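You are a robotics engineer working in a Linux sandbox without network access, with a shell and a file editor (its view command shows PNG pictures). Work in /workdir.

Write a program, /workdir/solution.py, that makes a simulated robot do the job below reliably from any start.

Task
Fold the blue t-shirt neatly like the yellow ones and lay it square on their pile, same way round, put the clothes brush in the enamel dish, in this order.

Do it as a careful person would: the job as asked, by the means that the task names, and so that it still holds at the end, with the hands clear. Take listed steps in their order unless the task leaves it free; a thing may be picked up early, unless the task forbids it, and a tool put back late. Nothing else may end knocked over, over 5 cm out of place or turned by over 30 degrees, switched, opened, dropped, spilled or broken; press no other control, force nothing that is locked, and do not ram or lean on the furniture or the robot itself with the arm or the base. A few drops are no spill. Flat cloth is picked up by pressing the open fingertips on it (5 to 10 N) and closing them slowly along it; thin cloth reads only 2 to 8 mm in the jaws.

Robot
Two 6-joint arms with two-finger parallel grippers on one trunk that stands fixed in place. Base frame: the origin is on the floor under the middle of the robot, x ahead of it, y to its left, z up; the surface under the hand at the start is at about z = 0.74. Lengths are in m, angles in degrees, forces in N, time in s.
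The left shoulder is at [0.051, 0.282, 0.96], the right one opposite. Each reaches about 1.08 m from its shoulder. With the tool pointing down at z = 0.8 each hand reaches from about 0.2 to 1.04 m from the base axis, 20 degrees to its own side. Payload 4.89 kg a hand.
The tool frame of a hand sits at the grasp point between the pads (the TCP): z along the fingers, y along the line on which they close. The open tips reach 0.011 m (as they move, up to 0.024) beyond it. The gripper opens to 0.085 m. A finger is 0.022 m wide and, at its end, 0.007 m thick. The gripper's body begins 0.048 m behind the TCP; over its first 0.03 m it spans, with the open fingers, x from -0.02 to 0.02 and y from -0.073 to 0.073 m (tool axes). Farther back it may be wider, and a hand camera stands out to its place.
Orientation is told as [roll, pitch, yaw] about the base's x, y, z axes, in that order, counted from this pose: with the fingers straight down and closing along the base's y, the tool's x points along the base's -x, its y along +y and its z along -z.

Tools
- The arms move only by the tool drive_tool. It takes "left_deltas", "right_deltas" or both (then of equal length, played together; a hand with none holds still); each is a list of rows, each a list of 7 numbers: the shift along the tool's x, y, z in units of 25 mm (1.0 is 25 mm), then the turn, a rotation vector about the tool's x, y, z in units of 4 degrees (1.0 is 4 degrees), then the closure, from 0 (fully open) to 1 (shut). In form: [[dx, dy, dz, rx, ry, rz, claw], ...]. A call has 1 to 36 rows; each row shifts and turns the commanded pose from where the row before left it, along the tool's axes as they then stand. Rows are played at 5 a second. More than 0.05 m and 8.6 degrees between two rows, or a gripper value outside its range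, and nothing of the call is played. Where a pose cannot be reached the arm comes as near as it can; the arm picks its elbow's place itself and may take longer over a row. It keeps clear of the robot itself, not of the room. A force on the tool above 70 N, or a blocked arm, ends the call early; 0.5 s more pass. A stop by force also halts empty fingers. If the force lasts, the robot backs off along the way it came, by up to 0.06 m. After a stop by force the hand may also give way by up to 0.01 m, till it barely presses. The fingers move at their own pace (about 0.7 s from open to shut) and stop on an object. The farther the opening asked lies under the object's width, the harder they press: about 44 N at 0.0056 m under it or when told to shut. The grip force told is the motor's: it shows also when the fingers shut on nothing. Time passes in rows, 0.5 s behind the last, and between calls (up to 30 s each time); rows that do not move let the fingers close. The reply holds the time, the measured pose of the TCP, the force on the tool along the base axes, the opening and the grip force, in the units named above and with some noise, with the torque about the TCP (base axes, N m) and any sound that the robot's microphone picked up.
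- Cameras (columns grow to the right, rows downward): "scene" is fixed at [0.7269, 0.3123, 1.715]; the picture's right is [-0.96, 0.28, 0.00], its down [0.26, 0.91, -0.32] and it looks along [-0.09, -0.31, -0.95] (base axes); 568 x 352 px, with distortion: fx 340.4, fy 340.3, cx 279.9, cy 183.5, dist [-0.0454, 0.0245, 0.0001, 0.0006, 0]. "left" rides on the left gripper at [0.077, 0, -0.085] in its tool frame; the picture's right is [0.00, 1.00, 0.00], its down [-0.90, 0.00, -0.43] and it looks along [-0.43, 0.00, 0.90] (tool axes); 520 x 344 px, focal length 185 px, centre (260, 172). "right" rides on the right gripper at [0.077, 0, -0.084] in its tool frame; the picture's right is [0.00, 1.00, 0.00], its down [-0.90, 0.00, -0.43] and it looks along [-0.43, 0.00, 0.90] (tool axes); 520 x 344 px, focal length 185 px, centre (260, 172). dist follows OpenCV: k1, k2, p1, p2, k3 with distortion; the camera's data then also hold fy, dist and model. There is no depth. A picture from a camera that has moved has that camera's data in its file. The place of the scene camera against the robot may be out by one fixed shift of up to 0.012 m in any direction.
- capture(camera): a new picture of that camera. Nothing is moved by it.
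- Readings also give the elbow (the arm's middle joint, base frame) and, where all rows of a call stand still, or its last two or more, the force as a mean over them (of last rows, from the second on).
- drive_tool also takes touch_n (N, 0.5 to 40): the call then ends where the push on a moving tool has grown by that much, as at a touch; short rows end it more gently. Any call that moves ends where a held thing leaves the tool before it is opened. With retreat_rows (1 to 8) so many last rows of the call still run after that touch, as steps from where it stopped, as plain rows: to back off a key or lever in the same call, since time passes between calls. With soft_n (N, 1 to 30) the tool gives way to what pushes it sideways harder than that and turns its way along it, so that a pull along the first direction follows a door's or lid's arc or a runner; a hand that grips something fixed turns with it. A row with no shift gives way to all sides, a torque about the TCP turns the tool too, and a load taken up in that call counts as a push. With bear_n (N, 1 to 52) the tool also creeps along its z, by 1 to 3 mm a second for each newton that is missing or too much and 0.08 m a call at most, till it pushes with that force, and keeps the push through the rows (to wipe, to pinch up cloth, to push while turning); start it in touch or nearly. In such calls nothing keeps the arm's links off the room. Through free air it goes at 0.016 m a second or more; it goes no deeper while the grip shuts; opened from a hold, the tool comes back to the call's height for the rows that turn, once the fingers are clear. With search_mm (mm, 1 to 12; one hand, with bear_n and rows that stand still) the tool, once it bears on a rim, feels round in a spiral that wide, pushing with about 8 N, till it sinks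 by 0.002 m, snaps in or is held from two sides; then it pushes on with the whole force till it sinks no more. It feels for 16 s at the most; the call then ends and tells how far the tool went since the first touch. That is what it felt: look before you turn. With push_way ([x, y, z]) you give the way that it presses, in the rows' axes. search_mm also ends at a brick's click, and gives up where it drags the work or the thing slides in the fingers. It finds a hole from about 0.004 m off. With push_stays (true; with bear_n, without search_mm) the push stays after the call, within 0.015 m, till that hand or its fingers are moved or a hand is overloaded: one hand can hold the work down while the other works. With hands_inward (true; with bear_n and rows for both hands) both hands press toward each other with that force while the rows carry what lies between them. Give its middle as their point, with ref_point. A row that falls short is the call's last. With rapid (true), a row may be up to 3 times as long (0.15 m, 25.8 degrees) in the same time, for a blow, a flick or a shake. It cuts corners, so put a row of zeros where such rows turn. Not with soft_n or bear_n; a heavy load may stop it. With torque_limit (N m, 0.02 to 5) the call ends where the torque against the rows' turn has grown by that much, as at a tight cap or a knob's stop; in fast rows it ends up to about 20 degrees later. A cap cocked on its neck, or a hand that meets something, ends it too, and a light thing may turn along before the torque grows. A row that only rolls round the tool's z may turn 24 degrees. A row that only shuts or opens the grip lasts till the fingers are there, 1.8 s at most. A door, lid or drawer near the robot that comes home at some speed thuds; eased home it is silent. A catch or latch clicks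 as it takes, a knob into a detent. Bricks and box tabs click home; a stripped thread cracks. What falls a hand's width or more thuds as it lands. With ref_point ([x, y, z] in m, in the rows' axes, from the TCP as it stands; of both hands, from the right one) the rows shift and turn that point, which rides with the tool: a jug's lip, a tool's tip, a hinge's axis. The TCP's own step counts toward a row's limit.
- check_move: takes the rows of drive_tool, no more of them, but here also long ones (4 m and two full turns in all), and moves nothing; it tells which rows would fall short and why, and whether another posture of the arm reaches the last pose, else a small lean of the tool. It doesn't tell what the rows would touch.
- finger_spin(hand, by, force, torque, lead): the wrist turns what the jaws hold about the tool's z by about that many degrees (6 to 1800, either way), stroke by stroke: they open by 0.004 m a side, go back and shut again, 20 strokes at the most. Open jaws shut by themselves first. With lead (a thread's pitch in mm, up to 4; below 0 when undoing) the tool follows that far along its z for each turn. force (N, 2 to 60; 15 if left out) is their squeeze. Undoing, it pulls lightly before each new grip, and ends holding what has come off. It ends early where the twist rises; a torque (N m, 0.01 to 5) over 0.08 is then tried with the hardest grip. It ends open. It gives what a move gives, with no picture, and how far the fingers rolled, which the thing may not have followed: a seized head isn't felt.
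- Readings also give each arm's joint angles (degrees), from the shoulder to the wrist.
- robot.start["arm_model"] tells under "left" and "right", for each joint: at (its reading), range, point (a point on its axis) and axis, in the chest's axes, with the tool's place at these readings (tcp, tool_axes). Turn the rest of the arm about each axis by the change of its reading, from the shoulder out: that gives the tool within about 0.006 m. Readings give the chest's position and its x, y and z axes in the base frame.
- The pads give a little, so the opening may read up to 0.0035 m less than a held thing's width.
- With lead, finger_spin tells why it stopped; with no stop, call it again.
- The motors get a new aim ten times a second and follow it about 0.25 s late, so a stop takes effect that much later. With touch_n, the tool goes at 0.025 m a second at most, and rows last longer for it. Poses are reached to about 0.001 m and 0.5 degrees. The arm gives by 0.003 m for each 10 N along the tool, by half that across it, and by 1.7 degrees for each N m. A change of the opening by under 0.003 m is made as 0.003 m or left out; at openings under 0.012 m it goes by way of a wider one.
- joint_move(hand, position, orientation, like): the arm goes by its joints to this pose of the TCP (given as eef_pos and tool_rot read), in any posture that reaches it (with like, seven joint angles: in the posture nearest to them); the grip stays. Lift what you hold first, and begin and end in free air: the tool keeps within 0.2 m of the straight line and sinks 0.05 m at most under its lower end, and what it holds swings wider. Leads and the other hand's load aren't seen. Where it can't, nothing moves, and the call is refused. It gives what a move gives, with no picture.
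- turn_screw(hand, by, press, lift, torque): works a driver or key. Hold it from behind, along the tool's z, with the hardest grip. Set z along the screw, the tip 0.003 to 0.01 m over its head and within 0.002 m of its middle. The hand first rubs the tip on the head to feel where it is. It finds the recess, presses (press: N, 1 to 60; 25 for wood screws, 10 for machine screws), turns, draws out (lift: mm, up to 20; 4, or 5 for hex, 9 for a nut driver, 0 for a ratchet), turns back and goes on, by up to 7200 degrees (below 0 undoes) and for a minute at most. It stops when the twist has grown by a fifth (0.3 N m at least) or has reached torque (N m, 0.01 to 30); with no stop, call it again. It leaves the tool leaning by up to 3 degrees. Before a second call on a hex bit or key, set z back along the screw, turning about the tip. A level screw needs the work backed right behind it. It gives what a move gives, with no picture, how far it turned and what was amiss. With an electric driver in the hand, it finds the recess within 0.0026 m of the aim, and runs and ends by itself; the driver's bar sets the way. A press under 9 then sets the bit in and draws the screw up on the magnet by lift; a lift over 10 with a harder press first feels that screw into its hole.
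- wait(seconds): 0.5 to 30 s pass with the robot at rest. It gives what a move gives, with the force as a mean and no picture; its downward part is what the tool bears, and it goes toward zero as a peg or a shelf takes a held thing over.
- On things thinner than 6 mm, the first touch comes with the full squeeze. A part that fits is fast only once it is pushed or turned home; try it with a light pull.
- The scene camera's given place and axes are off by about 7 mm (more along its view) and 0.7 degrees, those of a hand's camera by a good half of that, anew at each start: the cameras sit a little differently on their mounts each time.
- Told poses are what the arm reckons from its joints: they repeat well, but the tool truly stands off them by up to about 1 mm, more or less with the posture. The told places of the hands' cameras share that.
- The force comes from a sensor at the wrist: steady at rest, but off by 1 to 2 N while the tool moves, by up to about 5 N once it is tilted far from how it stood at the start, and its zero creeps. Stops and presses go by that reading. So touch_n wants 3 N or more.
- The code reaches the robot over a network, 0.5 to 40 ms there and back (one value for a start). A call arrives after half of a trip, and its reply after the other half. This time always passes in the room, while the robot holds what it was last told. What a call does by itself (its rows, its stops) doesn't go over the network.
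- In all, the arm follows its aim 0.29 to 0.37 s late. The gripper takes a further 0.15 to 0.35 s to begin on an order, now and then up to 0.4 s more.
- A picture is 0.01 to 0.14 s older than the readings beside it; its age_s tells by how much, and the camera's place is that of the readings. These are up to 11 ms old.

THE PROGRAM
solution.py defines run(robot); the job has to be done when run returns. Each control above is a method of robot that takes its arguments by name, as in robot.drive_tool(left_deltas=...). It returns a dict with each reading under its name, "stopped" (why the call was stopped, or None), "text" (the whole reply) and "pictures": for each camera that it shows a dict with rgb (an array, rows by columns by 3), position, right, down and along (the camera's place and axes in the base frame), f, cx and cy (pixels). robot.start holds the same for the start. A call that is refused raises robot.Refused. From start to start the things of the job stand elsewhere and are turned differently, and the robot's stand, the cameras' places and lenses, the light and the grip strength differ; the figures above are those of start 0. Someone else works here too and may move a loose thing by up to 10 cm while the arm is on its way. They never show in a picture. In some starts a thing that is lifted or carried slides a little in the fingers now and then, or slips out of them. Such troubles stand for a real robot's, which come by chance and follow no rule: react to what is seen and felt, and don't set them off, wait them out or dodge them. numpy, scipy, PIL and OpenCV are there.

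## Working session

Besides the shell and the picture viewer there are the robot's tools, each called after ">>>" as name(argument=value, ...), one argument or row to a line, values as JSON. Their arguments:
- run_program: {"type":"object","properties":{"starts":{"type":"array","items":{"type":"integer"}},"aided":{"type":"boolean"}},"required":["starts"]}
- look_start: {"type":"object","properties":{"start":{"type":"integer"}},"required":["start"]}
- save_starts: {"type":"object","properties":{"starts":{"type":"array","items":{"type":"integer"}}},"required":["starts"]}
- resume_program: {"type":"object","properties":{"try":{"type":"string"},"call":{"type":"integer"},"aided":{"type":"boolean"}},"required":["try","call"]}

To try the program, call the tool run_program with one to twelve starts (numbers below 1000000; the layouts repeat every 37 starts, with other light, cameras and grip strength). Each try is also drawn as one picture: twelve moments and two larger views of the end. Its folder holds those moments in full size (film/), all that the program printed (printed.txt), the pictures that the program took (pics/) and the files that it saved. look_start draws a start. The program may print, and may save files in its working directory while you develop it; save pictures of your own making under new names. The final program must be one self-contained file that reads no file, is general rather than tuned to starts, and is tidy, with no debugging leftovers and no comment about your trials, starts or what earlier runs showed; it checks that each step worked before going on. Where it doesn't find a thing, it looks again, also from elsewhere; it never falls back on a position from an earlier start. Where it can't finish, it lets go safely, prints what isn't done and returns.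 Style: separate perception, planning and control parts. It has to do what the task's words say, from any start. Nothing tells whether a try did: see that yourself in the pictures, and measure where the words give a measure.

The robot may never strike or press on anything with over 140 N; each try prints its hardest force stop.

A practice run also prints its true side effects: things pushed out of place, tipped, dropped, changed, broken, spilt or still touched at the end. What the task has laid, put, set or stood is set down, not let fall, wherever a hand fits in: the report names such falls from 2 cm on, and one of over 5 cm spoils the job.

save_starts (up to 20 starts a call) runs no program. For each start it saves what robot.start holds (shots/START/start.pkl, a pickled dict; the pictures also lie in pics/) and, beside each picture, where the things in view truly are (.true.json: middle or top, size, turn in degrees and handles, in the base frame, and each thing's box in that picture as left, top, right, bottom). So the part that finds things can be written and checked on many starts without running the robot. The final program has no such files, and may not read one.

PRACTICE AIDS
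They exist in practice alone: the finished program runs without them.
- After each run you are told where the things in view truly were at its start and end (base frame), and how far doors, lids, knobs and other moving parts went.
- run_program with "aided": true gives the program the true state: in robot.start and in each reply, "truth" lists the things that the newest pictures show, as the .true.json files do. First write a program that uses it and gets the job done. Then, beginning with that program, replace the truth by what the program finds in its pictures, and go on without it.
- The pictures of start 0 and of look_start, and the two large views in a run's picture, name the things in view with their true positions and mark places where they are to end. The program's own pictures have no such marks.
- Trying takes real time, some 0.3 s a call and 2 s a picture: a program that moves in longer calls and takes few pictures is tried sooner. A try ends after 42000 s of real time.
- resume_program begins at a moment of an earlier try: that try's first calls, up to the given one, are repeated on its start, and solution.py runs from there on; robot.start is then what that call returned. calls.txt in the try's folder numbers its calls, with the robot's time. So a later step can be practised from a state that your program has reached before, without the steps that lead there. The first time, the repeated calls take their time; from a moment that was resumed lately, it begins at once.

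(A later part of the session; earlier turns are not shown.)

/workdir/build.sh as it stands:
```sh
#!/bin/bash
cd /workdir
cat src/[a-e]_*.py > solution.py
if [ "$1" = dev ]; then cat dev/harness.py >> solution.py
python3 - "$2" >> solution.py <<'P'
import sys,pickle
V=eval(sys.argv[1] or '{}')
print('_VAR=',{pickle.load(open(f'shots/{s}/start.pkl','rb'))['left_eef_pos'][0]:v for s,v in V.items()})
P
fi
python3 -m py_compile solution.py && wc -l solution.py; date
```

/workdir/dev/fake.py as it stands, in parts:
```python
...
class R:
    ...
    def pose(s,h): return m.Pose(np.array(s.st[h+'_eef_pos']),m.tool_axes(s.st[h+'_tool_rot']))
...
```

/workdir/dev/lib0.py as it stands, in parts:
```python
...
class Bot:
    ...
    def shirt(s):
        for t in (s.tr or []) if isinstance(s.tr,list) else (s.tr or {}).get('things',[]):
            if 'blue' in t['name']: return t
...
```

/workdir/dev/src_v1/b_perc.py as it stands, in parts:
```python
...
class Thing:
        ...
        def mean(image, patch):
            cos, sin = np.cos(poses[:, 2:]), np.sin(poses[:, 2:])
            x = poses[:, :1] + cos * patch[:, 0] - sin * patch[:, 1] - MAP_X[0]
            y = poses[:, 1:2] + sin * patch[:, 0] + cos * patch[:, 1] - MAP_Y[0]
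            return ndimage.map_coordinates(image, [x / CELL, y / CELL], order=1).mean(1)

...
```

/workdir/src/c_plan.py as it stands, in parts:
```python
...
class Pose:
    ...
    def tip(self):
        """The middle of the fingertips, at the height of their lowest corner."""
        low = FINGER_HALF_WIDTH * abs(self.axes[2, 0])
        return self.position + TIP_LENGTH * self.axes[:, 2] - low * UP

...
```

```bash
cd /workdir && cat dev/fake.py && cat dev/harness.py
```

```text
# toy world that only checks the program's logic: flat polygons, kinematic arms. fake.py START [event ...]
import sys,pickle,numpy as np,os,json,cv2,types
from scipy.spatial.transform import Rotation as Ro
N=int(sys.argv[1]); EV=set(sys.argv[2:])
os.makedirs('/tmp/fk',exist_ok=True); os.chdir('/tmp/fk'); open('log.txt','w')
m=types.ModuleType('sol'); sys.modules['sol']=m; exec(open('/workdir/solution.py').read(),m.__dict__)
def T(name):
    for c in ('scene','left','right'):
        r=[t for t in json.load(open(f'/workdir/shots/{N}/pics/000_{c}.true.json'))['things'] if name in t['name']]
        if r: return sorted(r,key=lambda t:-t.get('centre',[0,0,0])[2])[0]
def place(P,o,a): c,s=np.cos(a),np.sin(a); return np.array(P)@np.array([[c,s],[-s,c]])+o
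def box(l,w): return [(-l/2,-w/2),(l/2,-w/2),(l/2,w/2),(-l/2,w/2)]
def sym(P): return P+[(u,-v) for u,v in P[::-1]]
FOLDED=sym([(-.109,.089),(.085,.089),(.109,.05),(.095,.02)])
class R:
    class Refused(Exception): pass
    def __init__(s):
        s.start=pickle.load(open(f'/workdir/shots/{N}/start.pkl','rb')); s.st=dict(s.start); s.st['stopped']=None
        s.shirt=place(sym([(0,.166),(.28,.166),(.26,.2),(.346,.255),(.41,.166),(.44,.055),(.432,.02)]),np.mean(T('blue')['own_corners'][:2],0)[:2],0); s.sz=.743
        t=T('yellow'); s.pile=[np.array(t['centre'][:2]),np.radians(t['yaw']+90)]
        t=T('dish'); s.dish=np.array(t.get('top',t.get('centre'))[:2]); t=T('brush'); s.brush=[np.array(t['centre'][:2]),np.radians(t['yaw']+90)]
        s.held=None; s.cloth={}; s.tipped=False; s.nfold=0
    def ev(s,k):
        if k in EV: EV.remove(k); print('EVENT',k,s.st['clock']); return True
    def capture(s,camera):
        p=dict(s.start['pictures'][camera])
        if camera!='scene':
            A0=m.tool_axes(s.start[camera+'_tool_rot']); A=m.tool_axes(s.st[camera+'_tool_rot']); Q=A@A0.T
            p['position']=np.array(s.st[camera+'_eef_pos'])+Q@(np.array(p['position'])-s.start[camera+'_eef_pos'])
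            for k in('right','down','along'): p[k]=Q@np.array(p[k])
        v=m.View(p,camera!='scene'); H,W=p['rgb'].shape[:2]; X,Y=np.meshgrid(np.arange(W)+.5,np.arange(H)+.5)
        d=np.stack([(X-v.centre[0])/v.focal[0],(Y-v.centre[1])/v.focal[1],np.ones_like(X)],-1)@v.axes
        im=np.full((H,W,3),(70,80,85),np.uint8)
        def draw(P,z,col):
            M=np.zeros((1500,2200),np.uint8); cv2.fillPoly(M,[np.round((np.array(P)[:,::-1]+[1,0])*1000).astype(np.int32)],1)
            q=v.position+d*((z-v.position[2])/np.minimum(d[...,2:],-1e-6)); im[cv2.remap(M,((q[...,1]+1)*1000).astype('f4'),(q[...,0]*1000).astype('f4'),0)>0]=col
        draw([(.515,-.46),(1.4,-.46),(1.4,1.1),(.515,1.1)],.74,(150,105,72))
        L=[(place(box(.14,.14),s.dish,0),.76,(200,198,192)),(place(FOLDED,*s.pile),.771,(170,145,35))]
        if not(len(s.cloth)==2 and s.pose('left').tip[2]>.8): L.append((s.shirt,s.sz,(40,90,155)))
        if s.tipped: L+=[(place(box(.09,.03),*s.brush),.773,(30,26,24)),(place(np.array(box(.09,.016))+[0,.007],*s.brush),.774,(180,136,92))]
        elif not s.held: L.append((place(box(.09,.034),*s.brush),.768,(180,136,92)))
        for l in sorted(L,key=lambda l:l[1]): draw(*l)
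        im[v.free<.5]=(20,20,20)
        p['rgb']=np.clip(cv2.GaussianBlur(im,(0,0),.6)+np.random.randn(H,W,3)*1.5,0,255).astype(np.uint8); cv2.imwrite(camera+'.png',p['rgb'][...,::-1])
        return {**s.st,'pictures':{camera:p}}
    def pose(s,h): return m.Pose(np.array(s.st[h+'_eef_pos']),m.tool_axes(s.st[h+'_tool_rot']))
    def check_move(s,**k): return {'text':'every row is in reach'}
    def drive_tool(s,**k):
        st=s.st=dict(s.st); st['stopped']=None; st['text']=''; n=0
        assert len({len(k[a]) for a in k if a.endswith('deltas')})==1
        for h in('left','right'):
            rows=k.get(h+'_deltas')
            if not rows: continue
            n=len(rows); assert n<=36
            p=np.array(st[h+'_eef_pos']); A=m.tool_axes(st[h+'_tool_rot']); rc=m.Reach(s.start['arm_model'][h],np.array(s.start['chest position']))
            for r in rows:
                assert np.linalg.norm(r[:3])<=2 and np.linalg.norm(r[3:6])<=2.15 and 0<=r[6]<=1,r
                p=p+A@np.array(r[:3])*.025; A=A@Ro.from_rotvec(np.array(r[3:6])*4,degrees=True).as_matrix(); tip=m.Pose(p,A).tip; w=(1-r[6])*0.0852
                if rc.spare(m.Pose(p,A))<-.013: print('OUT OF REACH',h,p.round(2))
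                onpile=np.abs(m.Frame(*s.pile).local(tip[:2])/[.115,.095]).max()<1
                floor=.781 if onpile else .744 if np.abs(tip[:2]-s.dish).max()<.07 else .74
                if tip[2]<floor+(.003 if s.held==h else 0):
                    if 'touch_n' in k: st['stopped']='touch'; break
                    if tip[2]<floor-.003: print('CRASH',h,tip.round(3))
                if s.held!=h and np.linalg.norm(tip-[*s.brush[0],.76])<.13:
                    if s.ev('movebrush'): s.brush=[s.brush[0]+[.05,.06],s.brush[1]+.4]
                    if s.ev('brushonshirt'): s.brush=[s.brush[0]+[0,-.09],s.brush[1]]
                if s.held==h and np.linalg.norm(tip[:2]-s.dish)<.1 and s.ev('movedish'): s.dish=s.dish+[.06,.07]
                if s.cloth and np.linalg.norm(tip[:2]-s.pile[0])<.2 and tip[2]>.95 and s.ev('movepile'): s.pile=[s.pile[0]+[.02,.07],s.pile[1]+.15]
                if not s.cloth and h=='left' and tip[2]<.85 and s.ev('moveshirt'): s.shirt=s.shirt+[.02,.04]
                if s.held==h:
                    s.brush=[tip[:2],np.arctan2(-A[0,1],A[1,1])]
                    if w>.04: s.held=None
                    elif tip[2]>.77 and tip[0]>.78 and (s.ev('slip') or (s.ev('tip') and not setattr(s,'tipped',True))): s.held=None; st['stopped']='left the tool'; break
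                elif w<.03 and tip[2]<.765 and np.linalg.norm(tip[:2]-s.brush[0])<.02 and abs(m.wrap(np.arctan2(-A[0,1],A[1,1])-s.brush[1],np.pi))<.3 and st[h+'_grip_width']>.05: s.held=h
                if 'bear_n' in k and w<.002 and h not in s.cloth and r is rows[-1] and not s.ev('miss'): s.cloth[h]=[tip,0]
                if h in s.cloth:
                    s.cloth[h][1]=max(s.cloth[h][1],tip[2])
                    if w>.02:
                        t0,top=s.cloth.pop(h)
                        if h=='right' and top>.85:
                            if onpile: a=np.arctan2(A[1,1],A[0,1]); a=m.wrap(a,np.pi); s.shirt=place(np.array(FOLDED)*1.03+[.1,abs(s.pose('left').tip[1]-tip[1])/2],tip[:2],a); s.sz=.796
                            else:
                                o=s.pose('left').tip; P=np.vstack([np.linspace(a,b,8,endpoint=False) for a,b in zip(s.shirt,np.roll(s.shirt,-1,0))]); ln=tip[1]+(P[:,0]-tip[0])*(o[1]-tip[1])/(o[0]-tip[0])
                                P[:,1]=np.maximum(P[:,1],ln-.016) if tip[1]<s.shirt[:,1].mean() else np.minimum(P[:,1],ln+.016); s.shirt=P
            st[h+'_eef_pos']=p.round(4).tolist(); st[h+'_tool_rot']=Ro.from_matrix(A@m.TOOL_DOWN).as_euler('xyz',degrees=True).round(1).tolist()
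            st[h+'_grip_width']=round(max(.034 if s.held==h else 0.004 if h in s.cloth else 0,w),4)
        st['clock']=round(st['clock']+0.5+0.2*n,1); return st
m.mount_offset=lambda *a:None
r=R(); m.run(r); print(N,'t',r.st['clock'],'brush-dish',(r.brush[0]-r.dish).round(3),'shirt-pile',((r.shirt.max(0)+r.shirt.min(0))/2-r.pile[0]).round(3),'unused',EV)


# ---- dev harness
import time as _t, sys as _s, traceback as _tb
def _log(*a):
    with open('log.txt','a') as f: print(*a,file=f)
def _widths(x):
    p=x.patch; return [int(1e3*np.ptp(p[abs(p[:,0]-u*x.length)<.004,1])) for u in (.08,.3,.5,.7,.88)]
def _fmt(x):
    if isinstance(x,Garment): return f"G(o={x.frame.origin.round(4)} hd={np.degrees(wrap(x.frame.heading)):.1f} w={x.width:.4f} l={x.length:.4f} ws={_widths(x)} whole={x.whole})"
    if isinstance(x,Thing): return f"T(o={x.frame.origin.round(4)} hd={np.degrees(wrap(x.frame.heading)):.1f} {x.whole})"
    if isinstance(x,Frame): return f"F({x.origin.round(3)} {np.degrees(x.heading):.0f})"
    if isinstance(x,tuple): return ' '.join(map(_fmt,x))
    if isinstance(x,(list,Fold)): return type(x).__name__
    return str(x)
class _Spy:
    def __init__(s,r): s._r=r; s.start=r.start; s.Refused=r.Refused; s.t0=_t.time(); s.n=0; s.truth=None
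    def __getattr__(s,k):
        def call(**kw):
            L=getattr(s._r,k)(**kw); s.n+=1
            if L.get('truth'): s.truth=L['truth']
            if k=='check_move': _log(f"#{s.n} check",L['text'][:300])
            elif k!='capture' and 'clock' in L:
                n=max([len(v) for a,v in kw.items() if a.endswith('deltas')] or [0])
                extra=[l[:110] for l in L['text'].split('\n') if not l.startswith(('left_','right_','chest','clock','left joints','right joints'))]
                _log(f"#{s.n} n={n} {[a[0] if a.endswith('deltas') else (a,v) for a,v in kw.items()]} t={L['clock']} rt={_t.time()-s.t0:.0f}",*[f"{h[0]}{L[h+'_eef_pos']} F{L[h+'_force']} w{L[h+'_grip_width']} g{L[h+'_grasp_force']}" for h in HANDS if h+'_deltas' in kw or k!='drive_tool'],*(['!!']+extra if extra else []))
            return L
        return call
_R=[None]
def _truth(word):
    t=_R[0].truth; t=(t if isinstance(t,list) else t['things']) if t else []
    for x in t:
        if word in x['name']: _log('   truth',word,{k:v for k,v in x.items() if k in('own_corners','top_z','neck','corners') or (word!='blue' and k in ('centre','yaw','tilt'))})
def _wrap(cls,name,after):
    f=getattr(cls,name)
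    def g(self,*a,**k):
        r=f(self,*a,**k); after(self,r,*a); return r
    setattr(cls,name,g)
def _say(tag,*things): _log('==',tag,f'(call {_R[0].n})',*map(_fmt,things))
_wrap(Job,'look_at_cloth',lambda s,r:(_say('look',s.shirt,s.pile),_truth('blue')))
_wrap(Job,'survey',lambda s,r:_say('survey',s.pile_z,s.table_z,s.brush))
_wrap(Job,'locate_brush',lambda s,r:(_say('brush',r),_truth('brush')))
_wrap(Job,'locate_dish',lambda s,r:(_say('dish',r),_truth('dish')))
_wrap(Job,'grip_brush',lambda s,r,*a:_say('grip',r is not None,s.brush))
_wrap(Job,'carry_to_dish',lambda s,r,*a:_say('to_dish',s.dish))
def _packet(s,r):
    _say('packet',s.shirt,(overhang(s.shirt,s.pile)*1e3).round(0)); _truth('blue')
    p=s.pile.frame.local(s.shirt.points); print('packet overhang',(overhang(s.shirt,s.pile)*1e3).round(0),'widths',[int(1e3*np.ptp(p[abs(p[:,0]-u)<.004,1])) for u in (.02,.06,.1,.14,.18)])
    if SIDE_SHOT:
        s.arms.go({'left':[Pose(np.append(s.pile.middle+[0,.27],.85),hand_axes(-np.pi/2,(-np.pi/2,35)))],'right':[s.reach['right'].rest_pose(1.1)]},FULL_OPENING); _R[0].capture(camera='left')
        s.arms.go({'left':[s.reach['left'].rest_pose(1.04)]},FULL_OPENING)
SIDE_SHOT=False
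_wrap(Job,'check_packet',_packet)
_hm=has_moved
def has_moved(thing,tops):
    r=_hm(thing,tops); _say('has_moved',r,thing)
    if isinstance(thing,Garment) and thing.length<.3: _say('follow',follow(thing,tops,TopView.yellow_cells)); _truth('blue')
    return r
_fo=follow
def follow(thing,*a):
    r=_fo(thing,*a)
    if not isinstance(thing,Garment): _say('follow dish',((r.middle-thing.middle)*1e3).round(0))
    return r
_run=run
def run(robot):
    V=_VAR.get(robot.start['left_eef_pos'][0],{}); globals().update(V); _log(V); print(V)
    _R[0]=_Spy(robot)
    try: _run(_R[0])
    except Exception: _log(_tb.format_exc()); print(_tb.format_exc()[-200:])
```

```bash
cd /workdir && cat dev/pk.py dev/stages.py dev/strip.py; ls runs
```

```text
import sys,cv2,numpy as np,glob,re,json
sys.path.insert(0,'dev'); from geo import *
# pk.py RUN : ortho of the packet picture (first right picture after '== packet'), with the pile's outline
def pic(f):
    p=json.load(open(f[:-4]+'.json')); p['rgb']=cv2.imread(f); return p
if __name__=='__main__':
  run=sys.argv[1]; ims=[]
  for d in sorted(glob.glob(f'/workdir/runs/{run}_*'),key=lambda d:int(re.findall(r'\d+',d)[-1])):
    L=open(d+'/log.txt').read()
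    m=re.findall(r'== look .*G\(o=\[\s*(\S+)\s+(\S+)\s*\] hd=(\S+) w=(\S+) l=(\S+)',L)
    if '== packet' not in L: continue
    ox,oy,hd,w,l=map(float,m[-1])
    best=None
    for f in sorted(glob.glob(d+'/pics/*_right.png')):
        p=pic(f); o=ortho(p,0.80,ox-.05,ox+.27,oy-.16,oy+.16,0.0008)
        blue=((o[...,0].astype(int)-o[...,2])>30).mean()
        if abs(p['position'][2]-1.12)<.03 and blue>.25 and best is None: best=o
    if best is None: continue
    o=best.copy(); c,s=np.cos(np.radians(hd)),np.sin(np.radians(hd))
    for g,col in((0.006,(0,255,255)),(0.021,(0,0,255))):
        P=np.array([(-g,-w/2-g),(l+g,-w/2-g),(l+g,w/2+g),(-g,w/2+g)])@np.array([[c,s],[-s,c]])+[ox,oy]
        px=np.column_stack([(oy+.16-P[:,1])/.0008,(ox+.27-P[:,0])/.0008]).round().astype(np.int32)
        cv2.polylines(o,[px],True,col,1)
    cv2.putText(o,d.split('start')[-1],(4,20),0,0.7,(0,255,255),2); ims.append(o[:400,:400])
  cols=4
  while len(ims)%cols: ims.append(np.zeros_like(ims[0]))
  cv2.imwrite('/workdir/view/m.png',np.vstack([np.hstack(ims[k:k+cols]) for k in range(0,len(ims),cols)]))
import sys,re,glob,ast,numpy as np
np.set_printoptions(linewidth=200,suppress=True)
for d in sorted(glob.glob(f'/workdir/runs/{sys.argv[1]}_*'),key=lambda d:int(re.findall(r'\d+',d)[-1])):
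    L=open(d+'/log.txt').read().split('\n'); print(d.split('_')[-1],L[0])
    for i,l in enumerate(L):
        if l.startswith('   truth blue'):
            t=ast.literal_eval(l[len('   truth blue '):]); tag=L[i-1].split()[1]
            n=np.array(t['neck']); oc=(np.array(t['own_corners'])-n)*1e3; c=(np.array(t['corners'])-n)*1e3
            if abs(oc[2,1])>240 and abs(oc[3,1])>240: continue
            f=lambda a:' '.join('(%4d %4d %3d)'%tuple(p) for p in a)
            print(f'   {tag:7s} top {t["top_z"]:.3f} own',f(oc),'| box',f(c))
import sys,cv2,numpy as np,glob,re,json
sys.path.insert(0,'dev'); from geo import *; from pk import pic
# strip.py RUN [k]: ortho of the left look picture number k (-1 = the strip)
run=sys.argv[1]; k=int(sys.argv[2]) if len(sys.argv)>2 else -1; ims=[]
for d in sorted(glob.glob(f'/workdir/runs/{run}_*'),key=lambda d:int(re.findall(r'\d+',d)[-1])):
    L=open(d+'/log.txt').read()
    m=re.findall(r'== look \(call \d+\) G\(o=\[\s*(\S+)\s+(\S+)\s*\] hd=(\S+)',L)
    ox,oy,hd=map(float,m[k])
    fs=[f for f in sorted(glob.glob(d+'/pics/*_left.png'))[1:] if json.load(open(f[:-4]+'.json'))['position'][2]>1.18]
    o=ortho(pic(fs[k]),0.748,ox-.03,ox+.47,oy-.13,oy+.13,0.001)
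    o=np.clip(o*(130/np.median(o[150:350,80:180,0])),0,255).astype(np.uint8) if 0 else o
    cv2.putText(o,d.split('start')[-1],(4,20),0,0.7,(0,255,255),2); ims.append(o[:500,:260])
cols=6
while len(ims)%cols: ims.append(np.zeros_like(ims[0]))
cv2.imwrite('/workdir/view/m.png',np.vstack([np.hstack(ims[k:k+cols]) for k in range(0,len(ims),cols)]))
002_start1
004_start0
005_start0
005_start5
005_start6
006_start0
006_start11
006_start13
006_start14
006_start2
006_start31
006_start4
006_start6
007_start2
008_start0
008_start1
008_start11
008_start19
008_start2
008_start25
008_start31
008_start7
008_start8
008_start9
009_start0
009_start1
009_start10
009_start11
009_start15
009_start19
009_start2
009_start25
009_start31
009_start7
009_start8
009_start9
```

```bash
cd /workdir && python3 - <<'E'
s=open('dev/fake.py').read()
old=s[s.index("                                o=s.pose('left').tip; P="):s.index("            st[h+'_eef_pos']=p.round")]
new="""                                o=s.lastl; P=np.vstack([np.linspace(a,b,8,endpoint=False) for a,b in zip(s.shirt,np.roll(s.shirt,-1,0))]); ln=t0[1]+(P[:,0]-t0[0])*(o[1]-t0[1])/(o[0]-t0[0])
                                P[:,1]=np.maximum(P[:,1],ln-.019) if t0[1]<s.shirt[:,1].mean() else np.minimum(P[:,1],ln+.019); s.shirt=P+[0,tip[1]-t0[1]]
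"""
s=s.replace(old,new).replace("t0,top=s.cloth.pop(h)\n","t0,top=s.cloth.pop(h)\n                        if h=='left': s.lastl=t0\n")
open('dev/fake.py','w').write(s)
E
./build.sh dev "{}" && for ev in "" "movebrush" "movedish" "movepile" "moveshirt" "slip" "miss"; do python3 dev/fake.py 1 $ev 2>&1 | tail -4; done
```

```text
1150 solution.py
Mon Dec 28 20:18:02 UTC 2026
{}
packet overhang [-3. -2. -2. -3.] widths [183, 184, 183, 184, 183]
1 t 120.4 brush-dish [0.001 0.   ] shirt-pile [-0.    -0.002] unused set()
{}
packet overhang [-3. -2. -1. -2.] widths [185, 184, 183, 184, 183]
EVENT movebrush 82.1
1 t 125.1 brush-dish [0.001 0.   ] shirt-pile [-0.    -0.002] unused set()
OUT OF REACH right [ 0.96 -0.16  0.8 ]
OUT OF REACH right [ 0.96 -0.16  0.83]
OUT OF REACH right [ 0.96 -0.16  0.87]
1 t 122.1 brush-dish [0.005 0.008] shirt-pile [-0.    -0.002] unused set()
{}
EVENT movepile 57.0
packet overhang [-3. -1. -2. -3.] widths [183, 184, 184, 184, 184]
1 t 121.7 brush-dish [0.001 0.   ] shirt-pile [-0.003 -0.002] unused set()
{}
EVENT moveshirt 8.0
packet overhang [-3. -2. -2. -2.] widths [185, 184, 183, 184, 183]
1 t 121.9 brush-dish [0.001 0.   ] shirt-pile [-0.    -0.002] unused set()
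{}
packet overhang [-3. -1. -1. -2.] widths [185, 184, 183, 184, 183]
EVENT slip 108.5
1 t 131.9 brush-dish [0.001 0.   ] shirt-pile [-0.    -0.002] unused set()
{}
EVENT miss 19.6
packet overhang [-3. -2. -1. -2.] widths [185, 184, 183, 184, 185]
1 t 132.4 brush-dish [0.001 0.   ] shirt-pile [-0.    -0.002] unused set()
```

```bash
cd /workdir && ./build.sh dev "{25:{},6:dict(SIDE_SHOT=True),4:{},13:{},3:dict(HALF_LEAN=20,LEAST_HALF_SPAN=.025,GRIP_INSET=.065),16:dict(TUCK='old',SIDE_SHOT=True),17:dict(LAY_PITCH=15),18:dict(LIFT_STEP=.045),20:dict(DRAG={1:.03,-1:.03}),21:dict(PINCH_OPENING=.035),24:dict(HALF_LEAN=20,TUCK='old'),27:dict(DRAG={1:.03,-1:.03},LAY_PITCH=15,SIDE_SHOT=True)}" && for s in 25 6 4 3 24; do python3 dev/fake.py $s 2>&1 | tail -2; done
```

```text
1150 solution.py
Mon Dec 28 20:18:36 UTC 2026
packet overhang [-3. -2. -2. -2.] widths [182, 182, 182, 184, 184]
25 t 118.0 brush-dish [0.001 0.   ] shirt-pile [ 0.001 -0.   ] unused set()
packet overhang [-3. -2. -2. -1.] widths [183, 184, 184, 184, 184]
6 t 112.2 brush-dish [0.001 0.   ] shirt-pile [0.    0.001] unused set()
packet overhang [-5. -1. -1. -3.] widths [182, 184, 184, 184, 184]
4 t 122.4 brush-dish [0.002 0.   ] shirt-pile [ 0.001 -0.   ] unused set()
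packet overhang [-2. -2. -2. -2.] widths [184, 184, 184, 184, 186]
3 t 120.8 brush-dish [0.002 0.   ] shirt-pile [ 0.002 -0.   ] unused set()
packet overhang [-2. -2. -2. -1.] widths [184, 186, 184, 184, 186]
24 t 120.8 brush-dish [0.003 0.   ] shirt-pile [ 0.002 -0.   ] unused set()
```

>>> run_program(
  starts=[25,6,4,13,3,16,17,18,20,21,24,27],
  aided=true,
)

```text
start 25: the program ran to its end; ended at 171 s after 119 calls; force stops 0; side effects: none; picture: runs/010_start25/film.png
truly, at the start (base frame, m): blue t-shirt middle [0.776, 0.24, 0.742], its own corners (two of the hem, then the upper outer ends) [[0.545, 0.407, 0.742], [0.545, 0.074, 0.742], [0.891, -0.012, 0.743], [0.891, 0.492, 0.743]], the middle of its top edge [0.979, 0.24, 0.742], 100% lying open; clothes brush middle [0.721, 0.464, 0.755], turned -85.0 degrees; enamel dish top [0.9, -0.14, 0.744], turned -90.0 degrees; folded yellow t-shirt middle [0.662, -0.111, 0.771], turned -88.0 degrees; folded yellow t-shirt middle [0.673, -0.118, 0.75], turned -90.0 degrees; enamel dish middle [0.9, -0.14, 0.75], turned -90.0 degrees
truly, at the end (base frame, m): blue t-shirt middle [0.647, -0.112, 0.797], its own corners (two of the hem, then the upper outer ends) [[0.719, -0.065, 0.787], [0.727, -0.15, 0.788], [0.684, -0.085, 0.793], [0.703, -0.151, 0.805]], the middle of its top edge [0.759, -0.103, 0.783], 28% lying open; clothes brush middle [0.778, 0.102, 0.757], turned -88.0 degrees; enamel dish top [0.9, -0.14, 0.744], turned -90.0 degrees; peanut sweet middle [0.64, 0.775, 0.749], turned -87.0 degrees; coconut bar middle [0.76, 0.775, 0.749], turned -87.0 degrees
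truly, parts that move: green mailer right inner wall turns from 90 (shut) to 0 (open) degrees: 0 at the start, 0 to 0 on the way, 0 at the end; green mailer right wall top turns from 90 (shut) to 0 (open) degrees: 0 at the start, 0 to 0 on the way, 0 at the end; green mailer right outer wall turns from 90 (shut) to 0 (open) degrees: -0 at the start, -0 to -0 on the way, -0 at the end; green mailer right front ear turns from 90 (shut) to 0 (open) degrees: -0 at the start, -0 to -0 on the way, -0 at the end; green mailer right back ear turns from 90 (shut) to 0 (open) degrees: 0 at the start, 0 to 0 on the way, 0 at the end; green mailer right lid wing turns from 90 (shut) to 0 (open) degrees: 0 at the start, 0 to 0 on the way, 0 at the end
{}
packet overhang [  4.   3. -10.   5.] widths [176, 178, 182, 192, 188]
Stopped, as the brush was not found. Not done: put the brush in the dish.

start 6: the program ran to its end; ended at 150 s after 89 calls; force stops 0; side effects: none; picture: runs/010_start6/film.png
truly, at the start (base frame, m): blue t-shirt middle [0.776, 0.09, 0.742], its own corners (two of the hem, then the upper outer ends) [[0.545, 0.257, 0.742], [0.545, -0.076, 0.742], [0.891, -0.162, 0.743], [0.891, 0.342, 0.743]], the middle of its top edge [0.979, 0.09, 0.742], 100% lying open; clothes brush middle [0.693, 0.279, 0.755], turned -90.0 degrees; enamel dish top [0.9, -0.29, 0.744], turned -90.0 degrees; folded yellow t-shirt middle [0.658, -0.235, 0.771], turned -95.0 degrees; folded yellow t-shirt middle [0.667, -0.248, 0.75], turned -97.0 degrees; peanut sweet middle [0.64, 0.625, 0.749], turned -87.0 degrees; coconut bar middle [0.76, 0.625, 0.749], turned -87.0 degrees
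truly, at the end (base frame, m): blue t-shirt middle [0.641, -0.234, 0.797], its own corners (two of the hem, then the upper outer ends) [[0.745, -0.153, 0.788], [0.715, -0.275, 0.785], [0.688, -0.222, 0.796], [0.658, -0.275, 0.797]], the middle of its top edge [0.757, -0.237, 0.785], 28% lying open; clothes brush middle [0.898, -0.292, 0.759], turned -91.0 degrees; enamel dish top [0.9, -0.29, 0.744], turned -90.0 degrees; peanut sweet middle [0.64, 0.625, 0.749], turned -87.0 degrees; coconut bar middle [0.76, 0.625, 0.749], turned -87.0 degrees; folded yellow t-shirt middle [0.658, -0.235, 0.771], turned -95.0 degrees
{'SIDE_SHOT': True}
packet overhang [ 3. -3. -8. 13.] widths [166, 170, 182, 192, 182]

start 4: the program ran to its end; ended at 147 s after 90 calls; force stops 0; side effects: none; picture: runs/010_start4/film.png
truly, at the start (base frame, m): blue t-shirt middle [0.826, 0.14, 0.742], its own corners (two of the hem, then the upper outer ends) [[0.595, 0.307, 0.742], [0.595, -0.026, 0.742], [0.941, -0.112, 0.743], [0.941, 0.392, 0.743]], the middle of its top edge [1.029, 0.14, 0.742], 100% lying open; clothes brush middle [0.795, 0.445, 0.755], turned -151.0 degrees; enamel dish top [0.95, -0.24, 0.744], turned -90.0 degrees; folded yellow t-shirt middle [0.712, -0.203, 0.771], turned -90.0 degrees; folded yellow t-shirt middle [0.723, -0.212, 0.75], turned -93.0 degrees; peanut sweet middle [0.69, 0.675, 0.749], turned -87.0 degrees; green mailer right front ear middle [0.629, 0.876, 0.741], turned to -0.0 degrees (shut 90.0, open 0.0)
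truly, at the end (base frame, m): blue t-shirt middle [0.695, -0.205, 0.797], its own corners (two of the hem, then the upper outer ends) [[0.784, -0.16, 0.784], [0.777, -0.257, 0.788], [0.746, -0.198, 0.794], [0.747, -0.242, 0.793]], the middle of its top edge [0.813, -0.197, 0.783], 27% lying open; clothes brush middle [0.952, -0.241, 0.759], turned -90.0 degrees; enamel dish top [0.95, -0.24, 0.744], turned -90.0 degrees; peanut sweet middle [0.69, 0.675, 0.749], turned -87.0 degrees; coconut bar middle [0.81, 0.675, 0.749], turned -87.0 degrees; green mailer right inner wall middle [0.711, 0.803, 0.741], turned to 0.0 degrees (shut 90.0, open 0.0); green mailer right wall top middle [0.711, 0.835, 0.741], turned to 0.0 degrees (shut 90.0, open 0.0); green mailer right front ear middle [0.629, 0.876, 0.741], turned to -0.0 degrees (shut 90.0, open 0.0); green mailer right outer wall middle [0.711, 0.867, 0.741], turned to -0.0 degrees (shut 90.0, open 0.0)
truly, parts that move: green mailer right front ear turns from 90 (shut) to 0 (open) degrees: -0 at the start, -0 to -0 on the way, -0 at the end; green mailer right inner wall turns from 90 (shut) to 0 (open) degrees: 0 at the start, 0 to 0 on the way, 0 at the end; green mailer right wall top turns from 90 (shut) to 0 (open) degrees: 0 at the start, 0 to 0 on the way, 0 at the end; green mailer right outer wall turns from 90 (shut) to 0 (open) degrees: -0 at the start, -0 to -0 on the way, -0 at the end; green mailer right back ear turns from 90 (shut) to 0 (open) degrees: 0 at the start, 0 to 0 on the way, 0 at the end; green mailer right lid wing turns from 90 (shut) to 0 (open) degrees: 0 at the start, 0 to 0 on the way, 0 at the end
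{}
packet overhang [ 6.  2. -8. -1.] widths [168, 178, 182, 186, 176]

start 13: the program ran to its end; ended at 149 s after 95 calls; force stops 0; side effects: none; picture: runs/010_start13/film.png
truly, at the start (base frame, m): blue t-shirt middle [0.776, 0.19, 0.742], its own corners (two of the hem, then the upper outer ends) [[0.545, 0.357, 0.742], [0.545, 0.024, 0.742], [0.891, -0.062, 0.743], [0.891, 0.442, 0.743]], the middle of its top edge [0.979, 0.19, 0.742], 100% lying open; clothes brush middle [0.686, 0.395, 0.755], turned -106.0 degrees; enamel dish top [0.9, -0.19, 0.744], turned -90.0 degrees; folded yellow t-shirt middle [0.658, -0.185, 0.771], turned -94.0 degrees; folded yellow t-shirt middle [0.667, -0.198, 0.75], turned -97.0 degrees
truly, at the end (base frame, m): blue t-shirt middle [0.648, -0.191, 0.799], its own corners (two of the hem, then the upper outer ends) [[0.747, -0.137, 0.788], [0.722, -0.241, 0.788], [0.713, -0.17, 0.797], [0.688, -0.236, 0.806]], the middle of its top edge [0.76, -0.198, 0.783], 27% lying open; clothes brush middle [0.9, -0.193, 0.759], turned -90.0 degrees; enamel dish top [0.9, -0.19, 0.744], turned -90.0 degrees; peanut sweet middle [0.64, 0.725, 0.749], turned -87.0 degrees; coconut bar middle [0.76, 0.725, 0.749], turned -87.0 degrees
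truly, parts that move: green mailer right inner wall turns from 90 (shut) to 0 (open) degrees: 0 at the start, 0 to 0 on the way, 0 at the end
{}
packet overhang [-1. 12. -6. -3.] widths [171, 176, 180, 192, 194]

start 3: the program ran to its end; ended at 146 s after 90 calls; force stops 0; side effects: none; picture: runs/010_start3/film.png
truly, at the start (base frame, m): blue t-shirt middle [0.776, 0.24, 0.742], its own corners (two of the hem, then the upper outer ends) [[0.545, 0.407, 0.742], [0.545, 0.074, 0.742], [0.891, -0.012, 0.743], [0.891, 0.492, 0.743]], the middle of its top edge [0.979, 0.24, 0.742], 100% lying open; clothes brush middle [0.625, 0.602, 0.755], turned -161.0 degrees; enamel dish top [0.9, -0.14, 0.744], turned -90.0 degrees; folded yellow t-shirt middle [0.671, -0.134, 0.771], turned -89.0 degrees; folded yellow t-shirt middle [0.682, -0.142, 0.75], turned -92.0 degrees; peanut sweet middle [0.64, 0.775, 0.749], turned -87.0 degrees
truly, at the end (base frame, m): blue t-shirt middle [0.661, -0.134, 0.798], its own corners (two of the hem, then the upper outer ends) [[0.754, -0.08, 0.797], [0.748, -0.169, 0.787], [0.704, -0.103, 0.794], [0.711, -0.18, 0.806]], the middle of its top edge [0.77, -0.133, 0.783], 27% lying open; clothes brush middle [0.901, -0.141, 0.759], turned 90.0 degrees; enamel dish top [0.9, -0.14, 0.744], turned -90.0 degrees; peanut sweet middle [0.64, 0.775, 0.749], turned -87.0 degrees; coconut bar middle [0.76, 0.775, 0.749], turned -87.0 degrees
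truly, parts that move: green mailer right inner wall turns from 90 (shut) to 0 (open) degrees: 0 at the start, 0 to 0 on the way, 0 at the end; green mailer right wall top turns from 90 (shut) to 0 (open) degrees: 0 at the start, 0 to 0 on the way, 0 at the end; green mailer right outer wall turns from 90 (shut) to 0 (open) degrees: -0 at the start, -0 to -0 on the way, -0 at the end; green mailer right front ear turns from 90 (shut) to 0 (open) degrees: -0 at the start, -0 to -0 on the way, -0 at the end; green mailer right back ear turns from 90 (shut) to 0 (open) degrees: 0 at the start, 0 to 0 on the way, 0 at the end; green mailer right lid wing turns from 90 (shut) to 0 (open) degrees: 0 at the start, 0 to 0 on the way, 0 at the end
{'HALF_LEAN': 20, 'LEAST_HALF_SPAN': 0.025, 'GRIP_INSET': 0.065}
packet overhang [-4.  3. -7.  2.] widths [156, 166, 176, 186, 190]

start 16: the program ran to its end; ended at 149 s after 93 calls; force stops 0; side effects: none; picture: runs/010_start16/film.png
truly, at the start (base frame, m): blue t-shirt middle [0.776, 0.14, 0.742], its own corners (two of the hem, then the upper outer ends) [[0.545, 0.307, 0.742], [0.545, -0.026, 0.742], [0.891, -0.112, 0.743], [0.891, 0.392, 0.743]], the middle of its top edge [0.979, 0.14, 0.742], 100% lying open; clothes brush middle [0.639, 0.454, 0.755], turned -33.0 degrees; enamel dish top [0.9, -0.24, 0.744], turned -90.0 degrees; folded yellow t-shirt middle [0.661, -0.233, 0.771], turned -81.0 degrees; folded yellow t-shirt middle [0.675, -0.233, 0.75], turned -83.0 degrees; enamel dish middle [0.9, -0.24, 0.75], turned -90.0 degrees; peanut sweet middle [0.64, 0.675, 0.749], turned -87.0 degrees; coconut bar middle [0.76, 0.675, 0.749], turned -87.0 degrees
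truly, at the end (base frame, m): blue t-shirt middle [0.649, -0.235, 0.795], its own corners (two of the hem, then the upper outer ends) [[0.721, -0.152, 0.792], [0.724, -0.282, 0.801], [0.684, -0.196, 0.786], [0.714, -0.256, 0.802]], the middle of its top edge [0.761, -0.215, 0.783], 30% lying open; clothes brush middle [0.897, -0.244, 0.759], turned -90.0 degrees; enamel dish top [0.9, -0.24, 0.744], turned -90.0 degrees; peanut sweet middle [0.64, 0.675, 0.749], turned -87.0 degrees; coconut bar middle [0.76, 0.675, 0.749], turned -87.0 degrees; green mailer right inner wall middle [0.661, 0.803, 0.741], turned to 0.0 degrees (shut 90.0, open 0.0); green mailer right wall top middle [0.661, 0.835, 0.741], turned to 0.0 degrees (shut 90.0, open 0.0); green mailer right front ear middle [0.579, 0.876, 0.741], turned to -0.0 degrees (shut 90.0, open 0.0); green mailer right outer wall middle [0.661, 0.867, 0.741], turned to -0.0 degrees (shut 90.0, open 0.0); folded yellow t-shirt middle [0.661, -0.233, 0.771], turned -81.0 degrees
truly, parts that move: green mailer right inner wall turns from 90 (shut) to 0 (open) degrees: 0 at the start, 0 to 0 on the way, 0 at the end; green mailer right wall top turns from 90 (shut) to 0 (open) degrees: 0 at the start, 0 to 0 on the way, 0 at the end; green mailer right front ear turns from 90 (shut) to 0 (open) degrees: -0 at the start, -0 to -0 on the way, -0 at the end; green mailer right outer wall turns from 90 (shut) to 0 (open) degrees: -0 at the start, -0 to -0 on the way, -0 at the end; green mailer right back ear turns from 90 (shut) to 0 (open) degrees: 0 at the start, 0 to 0 on the way, 0 at the end
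{'TUCK': 'old', 'SIDE_SHOT': True}
packet overhang [ 2. 13. -7. 16.] widths [171, 180, 197, 211, 201]

start 17: the program ran to its end; ended at 148 s after 90 calls; force stops 0; side effects: none; picture: runs/010_start17/film.png
truly, at the start (base frame, m): blue t-shirt middle [0.776, 0.19, 0.742], its own corners (two of the hem, then the upper outer ends) [[0.545, 0.357, 0.742], [0.545, 0.024, 0.742], [0.891, -0.062, 0.743], [0.891, 0.442, 0.743]], the middle of its top edge [0.979, 0.19, 0.742], 100% lying open; clothes brush middle [0.708, 0.412, 0.755], turned -9.0 degrees; enamel dish top [0.9, -0.19, 0.744], turned -90.0 degrees; folded yellow t-shirt middle [0.665, -0.217, 0.771], turned -81.0 degrees; folded yellow t-shirt middle [0.678, -0.217, 0.75], turned -84.0 degrees; peanut sweet middle [0.64, 0.725, 0.749], turned -87.0 degrees; coconut bar middle [0.76, 0.725, 0.749], turned -87.0 degrees
truly, at the end (base frame, m): blue t-shirt middle [0.646, -0.215, 0.798], its own corners (two of the hem, then the upper outer ends) [[0.713, -0.155, 0.786], [0.702, -0.25, 0.786], [0.684, -0.181, 0.787], [0.69, -0.237, 0.793]], the middle of its top edge [0.765, -0.185, 0.783], 27% lying open; clothes brush middle [0.901, -0.189, 0.759], turned -90.0 degrees; enamel dish top [0.9, -0.19, 0.744], turned -90.0 degrees; peanut sweet middle [0.64, 0.725, 0.749], turned -87.0 degrees; coconut bar middle [0.76, 0.725, 0.749], turned -87.0 degrees; green mailer right inner wall middle [0.661, 0.853, 0.741], turned to 0.0 degrees (shut 90.0, open 0.0)
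truly, parts that move: green mailer right inner wall turns from 90 (shut) to 0 (open) degrees: 0 at the start, 0 to 0 on the way, 0 at the end; green mailer right wall top turns from 90 (shut) to 0 (open) degrees: 0 at the start, 0 to 0 on the way, 0 at the end
{'LAY_PITCH': 15}
packet overhang [ 3. -9. -3.  7.] widths [165, 176, 175, 180, 169]

start 18: the program ran to its end; ended at 122 s after 80 calls; force stops 0; side effects: none; picture: runs/010_start18/film.png
truly, at the start (base frame, m): blue t-shirt middle [0.776, 0.09, 0.742], its own corners (two of the hem, then the upper outer ends) [[0.545, 0.257, 0.742], [0.545, -0.076, 0.742], [0.891, -0.162, 0.743], [0.891, 0.342, 0.743]], the middle of its top edge [0.979, 0.09, 0.742], 100% lying open; clothes brush middle [0.69, 0.295, 0.755], turned -105.0 degrees; enamel dish top [0.9, -0.29, 0.744], turned -90.0 degrees; folded yellow t-shirt middle [0.665, -0.252, 0.771], turned -87.0 degrees; folded yellow t-shirt middle [0.677, -0.258, 0.75], turned -90.0 degrees; enamel dish middle [0.9, -0.29, 0.75], turned -90.0 degrees; peanut sweet middle [0.64, 0.625, 0.749], turned -87.0 degrees; coconut bar middle [0.76, 0.625, 0.749], turned -87.0 degrees
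truly, at the end (base frame, m): blue t-shirt middle [0.65, -0.256, 0.797], its own corners (two of the hem, then the upper outer ends) [[0.742, -0.181, 0.792], [0.716, -0.297, 0.796], [0.709, -0.235, 0.787], [0.708, -0.287, 0.803]], the middle of its top edge [0.77, -0.25, 0.783], 29% lying open; clothes brush middle [0.893, -0.293, 0.759], turned -90.0 degrees; enamel dish top [0.9, -0.29, 0.744], turned -90.0 degrees; peanut sweet middle [0.64, 0.625, 0.749], turned -87.0 degrees; coconut bar middle [0.76, 0.625, 0.749], turned -87.0 degrees; folded yellow t-shirt middle [0.665, -0.252, 0.771], turned -87.0 degrees; folded yellow t-shirt middle [0.677, -0.258, 0.75], turned -90.0 degrees
{'LIFT_STEP': 0.045}
packet overhang [ 2. 12. -3.  5.] widths [172, 182, 192, 202, 198]

start 20: the program ran to its end; ended at 150 s after 97 calls; force stops 0; side effects: none; picture: runs/010_start20/film.png
truly, at the start (base frame, m): blue t-shirt middle [0.776, 0.09, 0.742], its own corners (two of the hem, then the upper outer ends) [[0.545, 0.257, 0.742], [0.545, -0.076, 0.742], [0.891, -0.162, 0.743], [0.891, 0.342, 0.743]], the middle of its top edge [0.979, 0.09, 0.742], 100% lying open; clothes brush middle [0.681, 0.41, 0.755], turned -26.0 degrees; enamel dish top [0.9, -0.29, 0.744], turned -90.0 degrees; folded yellow t-shirt middle [0.66, -0.278, 0.771], turned -91.0 degrees; folded yellow t-shirt middle [0.67, -0.288, 0.75], turned -94.0 degrees; peanut sweet middle [0.64, 0.625, 0.749], turned -87.0 degrees; coconut bar middle [0.76, 0.625, 0.749], turned -87.0 degrees
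truly, at the end (base frame, m): blue t-shirt middle [0.653, -0.275, 0.797], its own corners (two of the hem, then the upper outer ends) [[0.747, -0.226, 0.803], [0.744, -0.305, 0.789], [0.691, -0.278, 0.798], [0.69, -0.324, 0.799]], the middle of its top edge [0.763, -0.275, 0.783], 26% lying open; clothes brush middle [0.902, -0.295, 0.759], turned -90.0 degrees; enamel dish top [0.9, -0.29, 0.744], turned -90.0 degrees; peanut sweet middle [0.64, 0.625, 0.749], turned -87.0 degrees; coconut bar middle [0.76, 0.625, 0.749], turned -87.0 degrees; green mailer right inner wall middle [0.661, 0.753, 0.741], turned to 0.0 degrees (shut 90.0, open 0.0); green mailer right wall top middle [0.661, 0.785, 0.741], turned to 0.0 degrees (shut 90.0, open 0.0); green mailer right outer wall middle [0.661, 0.817, 0.741], turned to -0.0 degrees (shut 90.0, open 0.0); folded yellow t-shirt middle [0.66, -0.278, 0.771], turned -91.0 degrees; folded yellow t-shirt middle [0.67, -0.288, 0.75], turned -94.0 degrees
truly, parts that move: green mailer right inner wall turns from 90 (shut) to 0 (open) degrees: 0 at the start, 0 to 0 on the way, 0 at the end; green mailer right wall top turns from 90 (shut) to 0 (open) degrees: 0 at the start, 0 to 0 on the way, 0 at the end; green mailer right outer wall turns from 90 (shut) to 0 (open) degrees: -0 at the start, -0 to -0 on the way, -0 at the end; green mailer right back ear turns from 90 (shut) to 0 (open) degrees: 0 at the start, 0 to 0 on the way, 0 at the end; green mailer right front ear turns from 90 (shut) to 0 (open) degrees: -0 at the start, -0 to -0 on the way, -0 at the end; green mailer right lid wing turns from 90 (shut) to 0 (open) degrees: 0 at the start, 0 to 0 on the way, 0 at the end
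{'DRAG': {1: 0.03, -1: 0.03}}
packet overhang [-3. -7. -8.  1.] widths [156, 162, 170, 176, 174]

start 21: the program ran to its end; ended at 138 s after 93 calls; force stops 0; side effects: none; picture: runs/010_start21/film.png
truly, at the start (base frame, m): blue t-shirt middle [0.776, 0.14, 0.742], its own corners (two of the hem, then the upper outer ends) [[0.545, 0.307, 0.742], [0.545, -0.026, 0.742], [0.891, -0.112, 0.743], [0.891, 0.392, 0.743]], the middle of its top edge [0.979, 0.14, 0.742], 100% lying open; clothes brush middle [0.686, 0.406, 0.755], turned -111.0 degrees; enamel dish top [0.9, -0.24, 0.744], turned -90.0 degrees; folded yellow t-shirt middle [0.662, -0.209, 0.771], turned -90.0 degrees; folded yellow t-shirt middle [0.672, -0.218, 0.75], turned -93.0 degrees
truly, at the end (base frame, m): blue t-shirt middle [0.662, -0.202, 0.798], its own corners (two of the hem, then the upper outer ends) [[0.714, -0.143, 0.796], [0.727, -0.252, 0.791], [0.71, -0.213, 0.786], [0.759, -0.194, 0.782]], the middle of its top edge [0.776, -0.202, 0.78], 29% lying open; clothes brush middle [0.904, -0.243, 0.759], turned -90.0 degrees; enamel dish top [0.9, -0.24, 0.744], turned -90.0 degrees; peanut sweet middle [0.64, 0.675, 0.749], turned -87.0 degrees; coconut bar middle [0.76, 0.675, 0.749], turned -87.0 degrees
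truly, parts that move: green mailer right inner wall turns from 90 (shut) to 0 (open) degrees: 0 at the start, 0 to 0 on the way, 0 at the end; green mailer right wall top turns from 90 (shut) to 0 (open) degrees: 0 at the start, 0 to 0 on the way, 0 at the end
{'PINCH_OPENING': 0.035}
packet overhang [-7. -2.  0. 22.] widths [162, 172, 186, 204, 184]

start 24: the program ran to its end; ended at 152 s after 97 calls; force stops 0; side effects: none; picture: runs/010_start24/film.png
truly, at the start (base frame, m): blue t-shirt middle [0.826, 0.14, 0.742], its own corners (two of the hem, then the upper outer ends) [[0.595, 0.307, 0.742], [0.595, -0.026, 0.742], [0.941, -0.112, 0.743], [0.941, 0.392, 0.743]], the middle of its top edge [1.029, 0.14, 0.742], 100% lying open; clothes brush middle [0.741, 0.411, 0.755], turned -129.0 degrees; enamel dish top [0.95, -0.24, 0.744], turned -90.0 degrees; folded yellow t-shirt middle [0.709, -0.266, 0.771], turned -89.0 degrees; folded yellow t-shirt middle [0.72, -0.274, 0.75], turned -92.0 degrees; peanut sweet middle [0.69, 0.675, 0.749], turned -87.0 degrees
truly, at the end (base frame, m): blue t-shirt middle [0.698, -0.27, 0.797], its own corners (two of the hem, then the upper outer ends) [[0.793, -0.211, 0.787], [0.771, -0.323, 0.79], [0.744, -0.27, 0.795], [0.756, -0.309, 0.8]], the middle of its top edge [0.811, -0.258, 0.783], 28% lying open; clothes brush middle [0.944, -0.241, 0.759], turned -90.0 degrees; enamel dish top [0.95, -0.24, 0.744], turned -90.0 degrees; peanut sweet middle [0.69, 0.675, 0.749], turned -87.0 degrees; coconut bar middle [0.81, 0.675, 0.749], turned -87.0 degrees; folded yellow t-shirt middle [0.709, -0.266, 0.771], turned -89.0 degrees; folded yellow t-shirt middle [0.72, -0.274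, 0.75], turned -92.0 degrees
truly, parts that move: green mailer right inner wall turns from 90 (shut) to 0 (open) degrees: 0 at the start, 0 to 0 on the way, 0 at the end; green mailer right wall top turns from 90 (shut) to 0 (open) degrees: 0 at the start, 0 to 0 on the way, 0 at the end; green mailer right outer wall turns from 90 (shut) to 0 (open) degrees: -0 at the start, -0 to -0 on the way, -0 at the end
{'HALF_LEAN': 20, 'TUCK': 'old'}
packet overhang [-2.  8. -6.  7.] widths [168, 176, 186, 196, 198]

start 27: the program ran to its end; ended at 165 s after 103 calls; force stops 0; side effects: none; picture: runs/010_start27/film.png
truly, at the start (base frame, m): blue t-shirt middle [0.776, 0.14, 0.742], its own corners (two of the hem, then the upper outer ends) [[0.545, 0.307, 0.742], [0.545, -0.026, 0.742], [0.891, -0.112, 0.743], [0.891, 0.392, 0.743]], the middle of its top edge [0.979, 0.14, 0.742], 100% lying open; clothes brush middle [0.74, 0.366, 0.755], turned 145.0 degrees; enamel dish top [0.9, -0.24, 0.744], turned -90.0 degrees; folded yellow t-shirt middle [0.663, -0.217, 0.771], turned -89.0 degrees; folded yellow t-shirt middle [0.674, -0.224, 0.75], turned -91.0 degrees; enamel dish middle [0.9, -0.24, 0.75], turned -90.0 degrees
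truly, at the end (base frame, m): blue t-shirt middle [0.644, -0.224, 0.797], its own corners (two of the hem, then the upper outer ends) [[0.73, -0.156, 0.789], [0.721, -0.303, 0.788], [0.685, -0.197, 0.793], [0.69, -0.268, 0.797]], the middle of its top edge [0.761, -0.215, 0.783], 29% lying open; clothes brush middle [0.895, -0.243, 0.759], turned 90.0 degrees; enamel dish top [0.9, -0.24, 0.744], turned -90.0 degrees; peanut sweet middle [0.64, 0.675, 0.749], turned -87.0 degrees; coconut bar middle [0.76, 0.675, 0.749], turned -87.0 degrees; green mailer right inner wall middle [0.661, 0.803, 0.741], turned to 0.0 degrees (shut 90.0, open 0.0)
truly, parts that move: green mailer right inner wall turns from 90 (shut) to 0 (open) degrees: 0 at the start, 0 to 0 on the way, 0 at the end
{'DRAG': {1: 0.03, -1: 0.03}, 'LAY_PITCH': 15, 'SIDE_SHOT': True}
packet overhang [  7.  15. -12.  -0.] widths [174, 178, 188, 200, 192]
```

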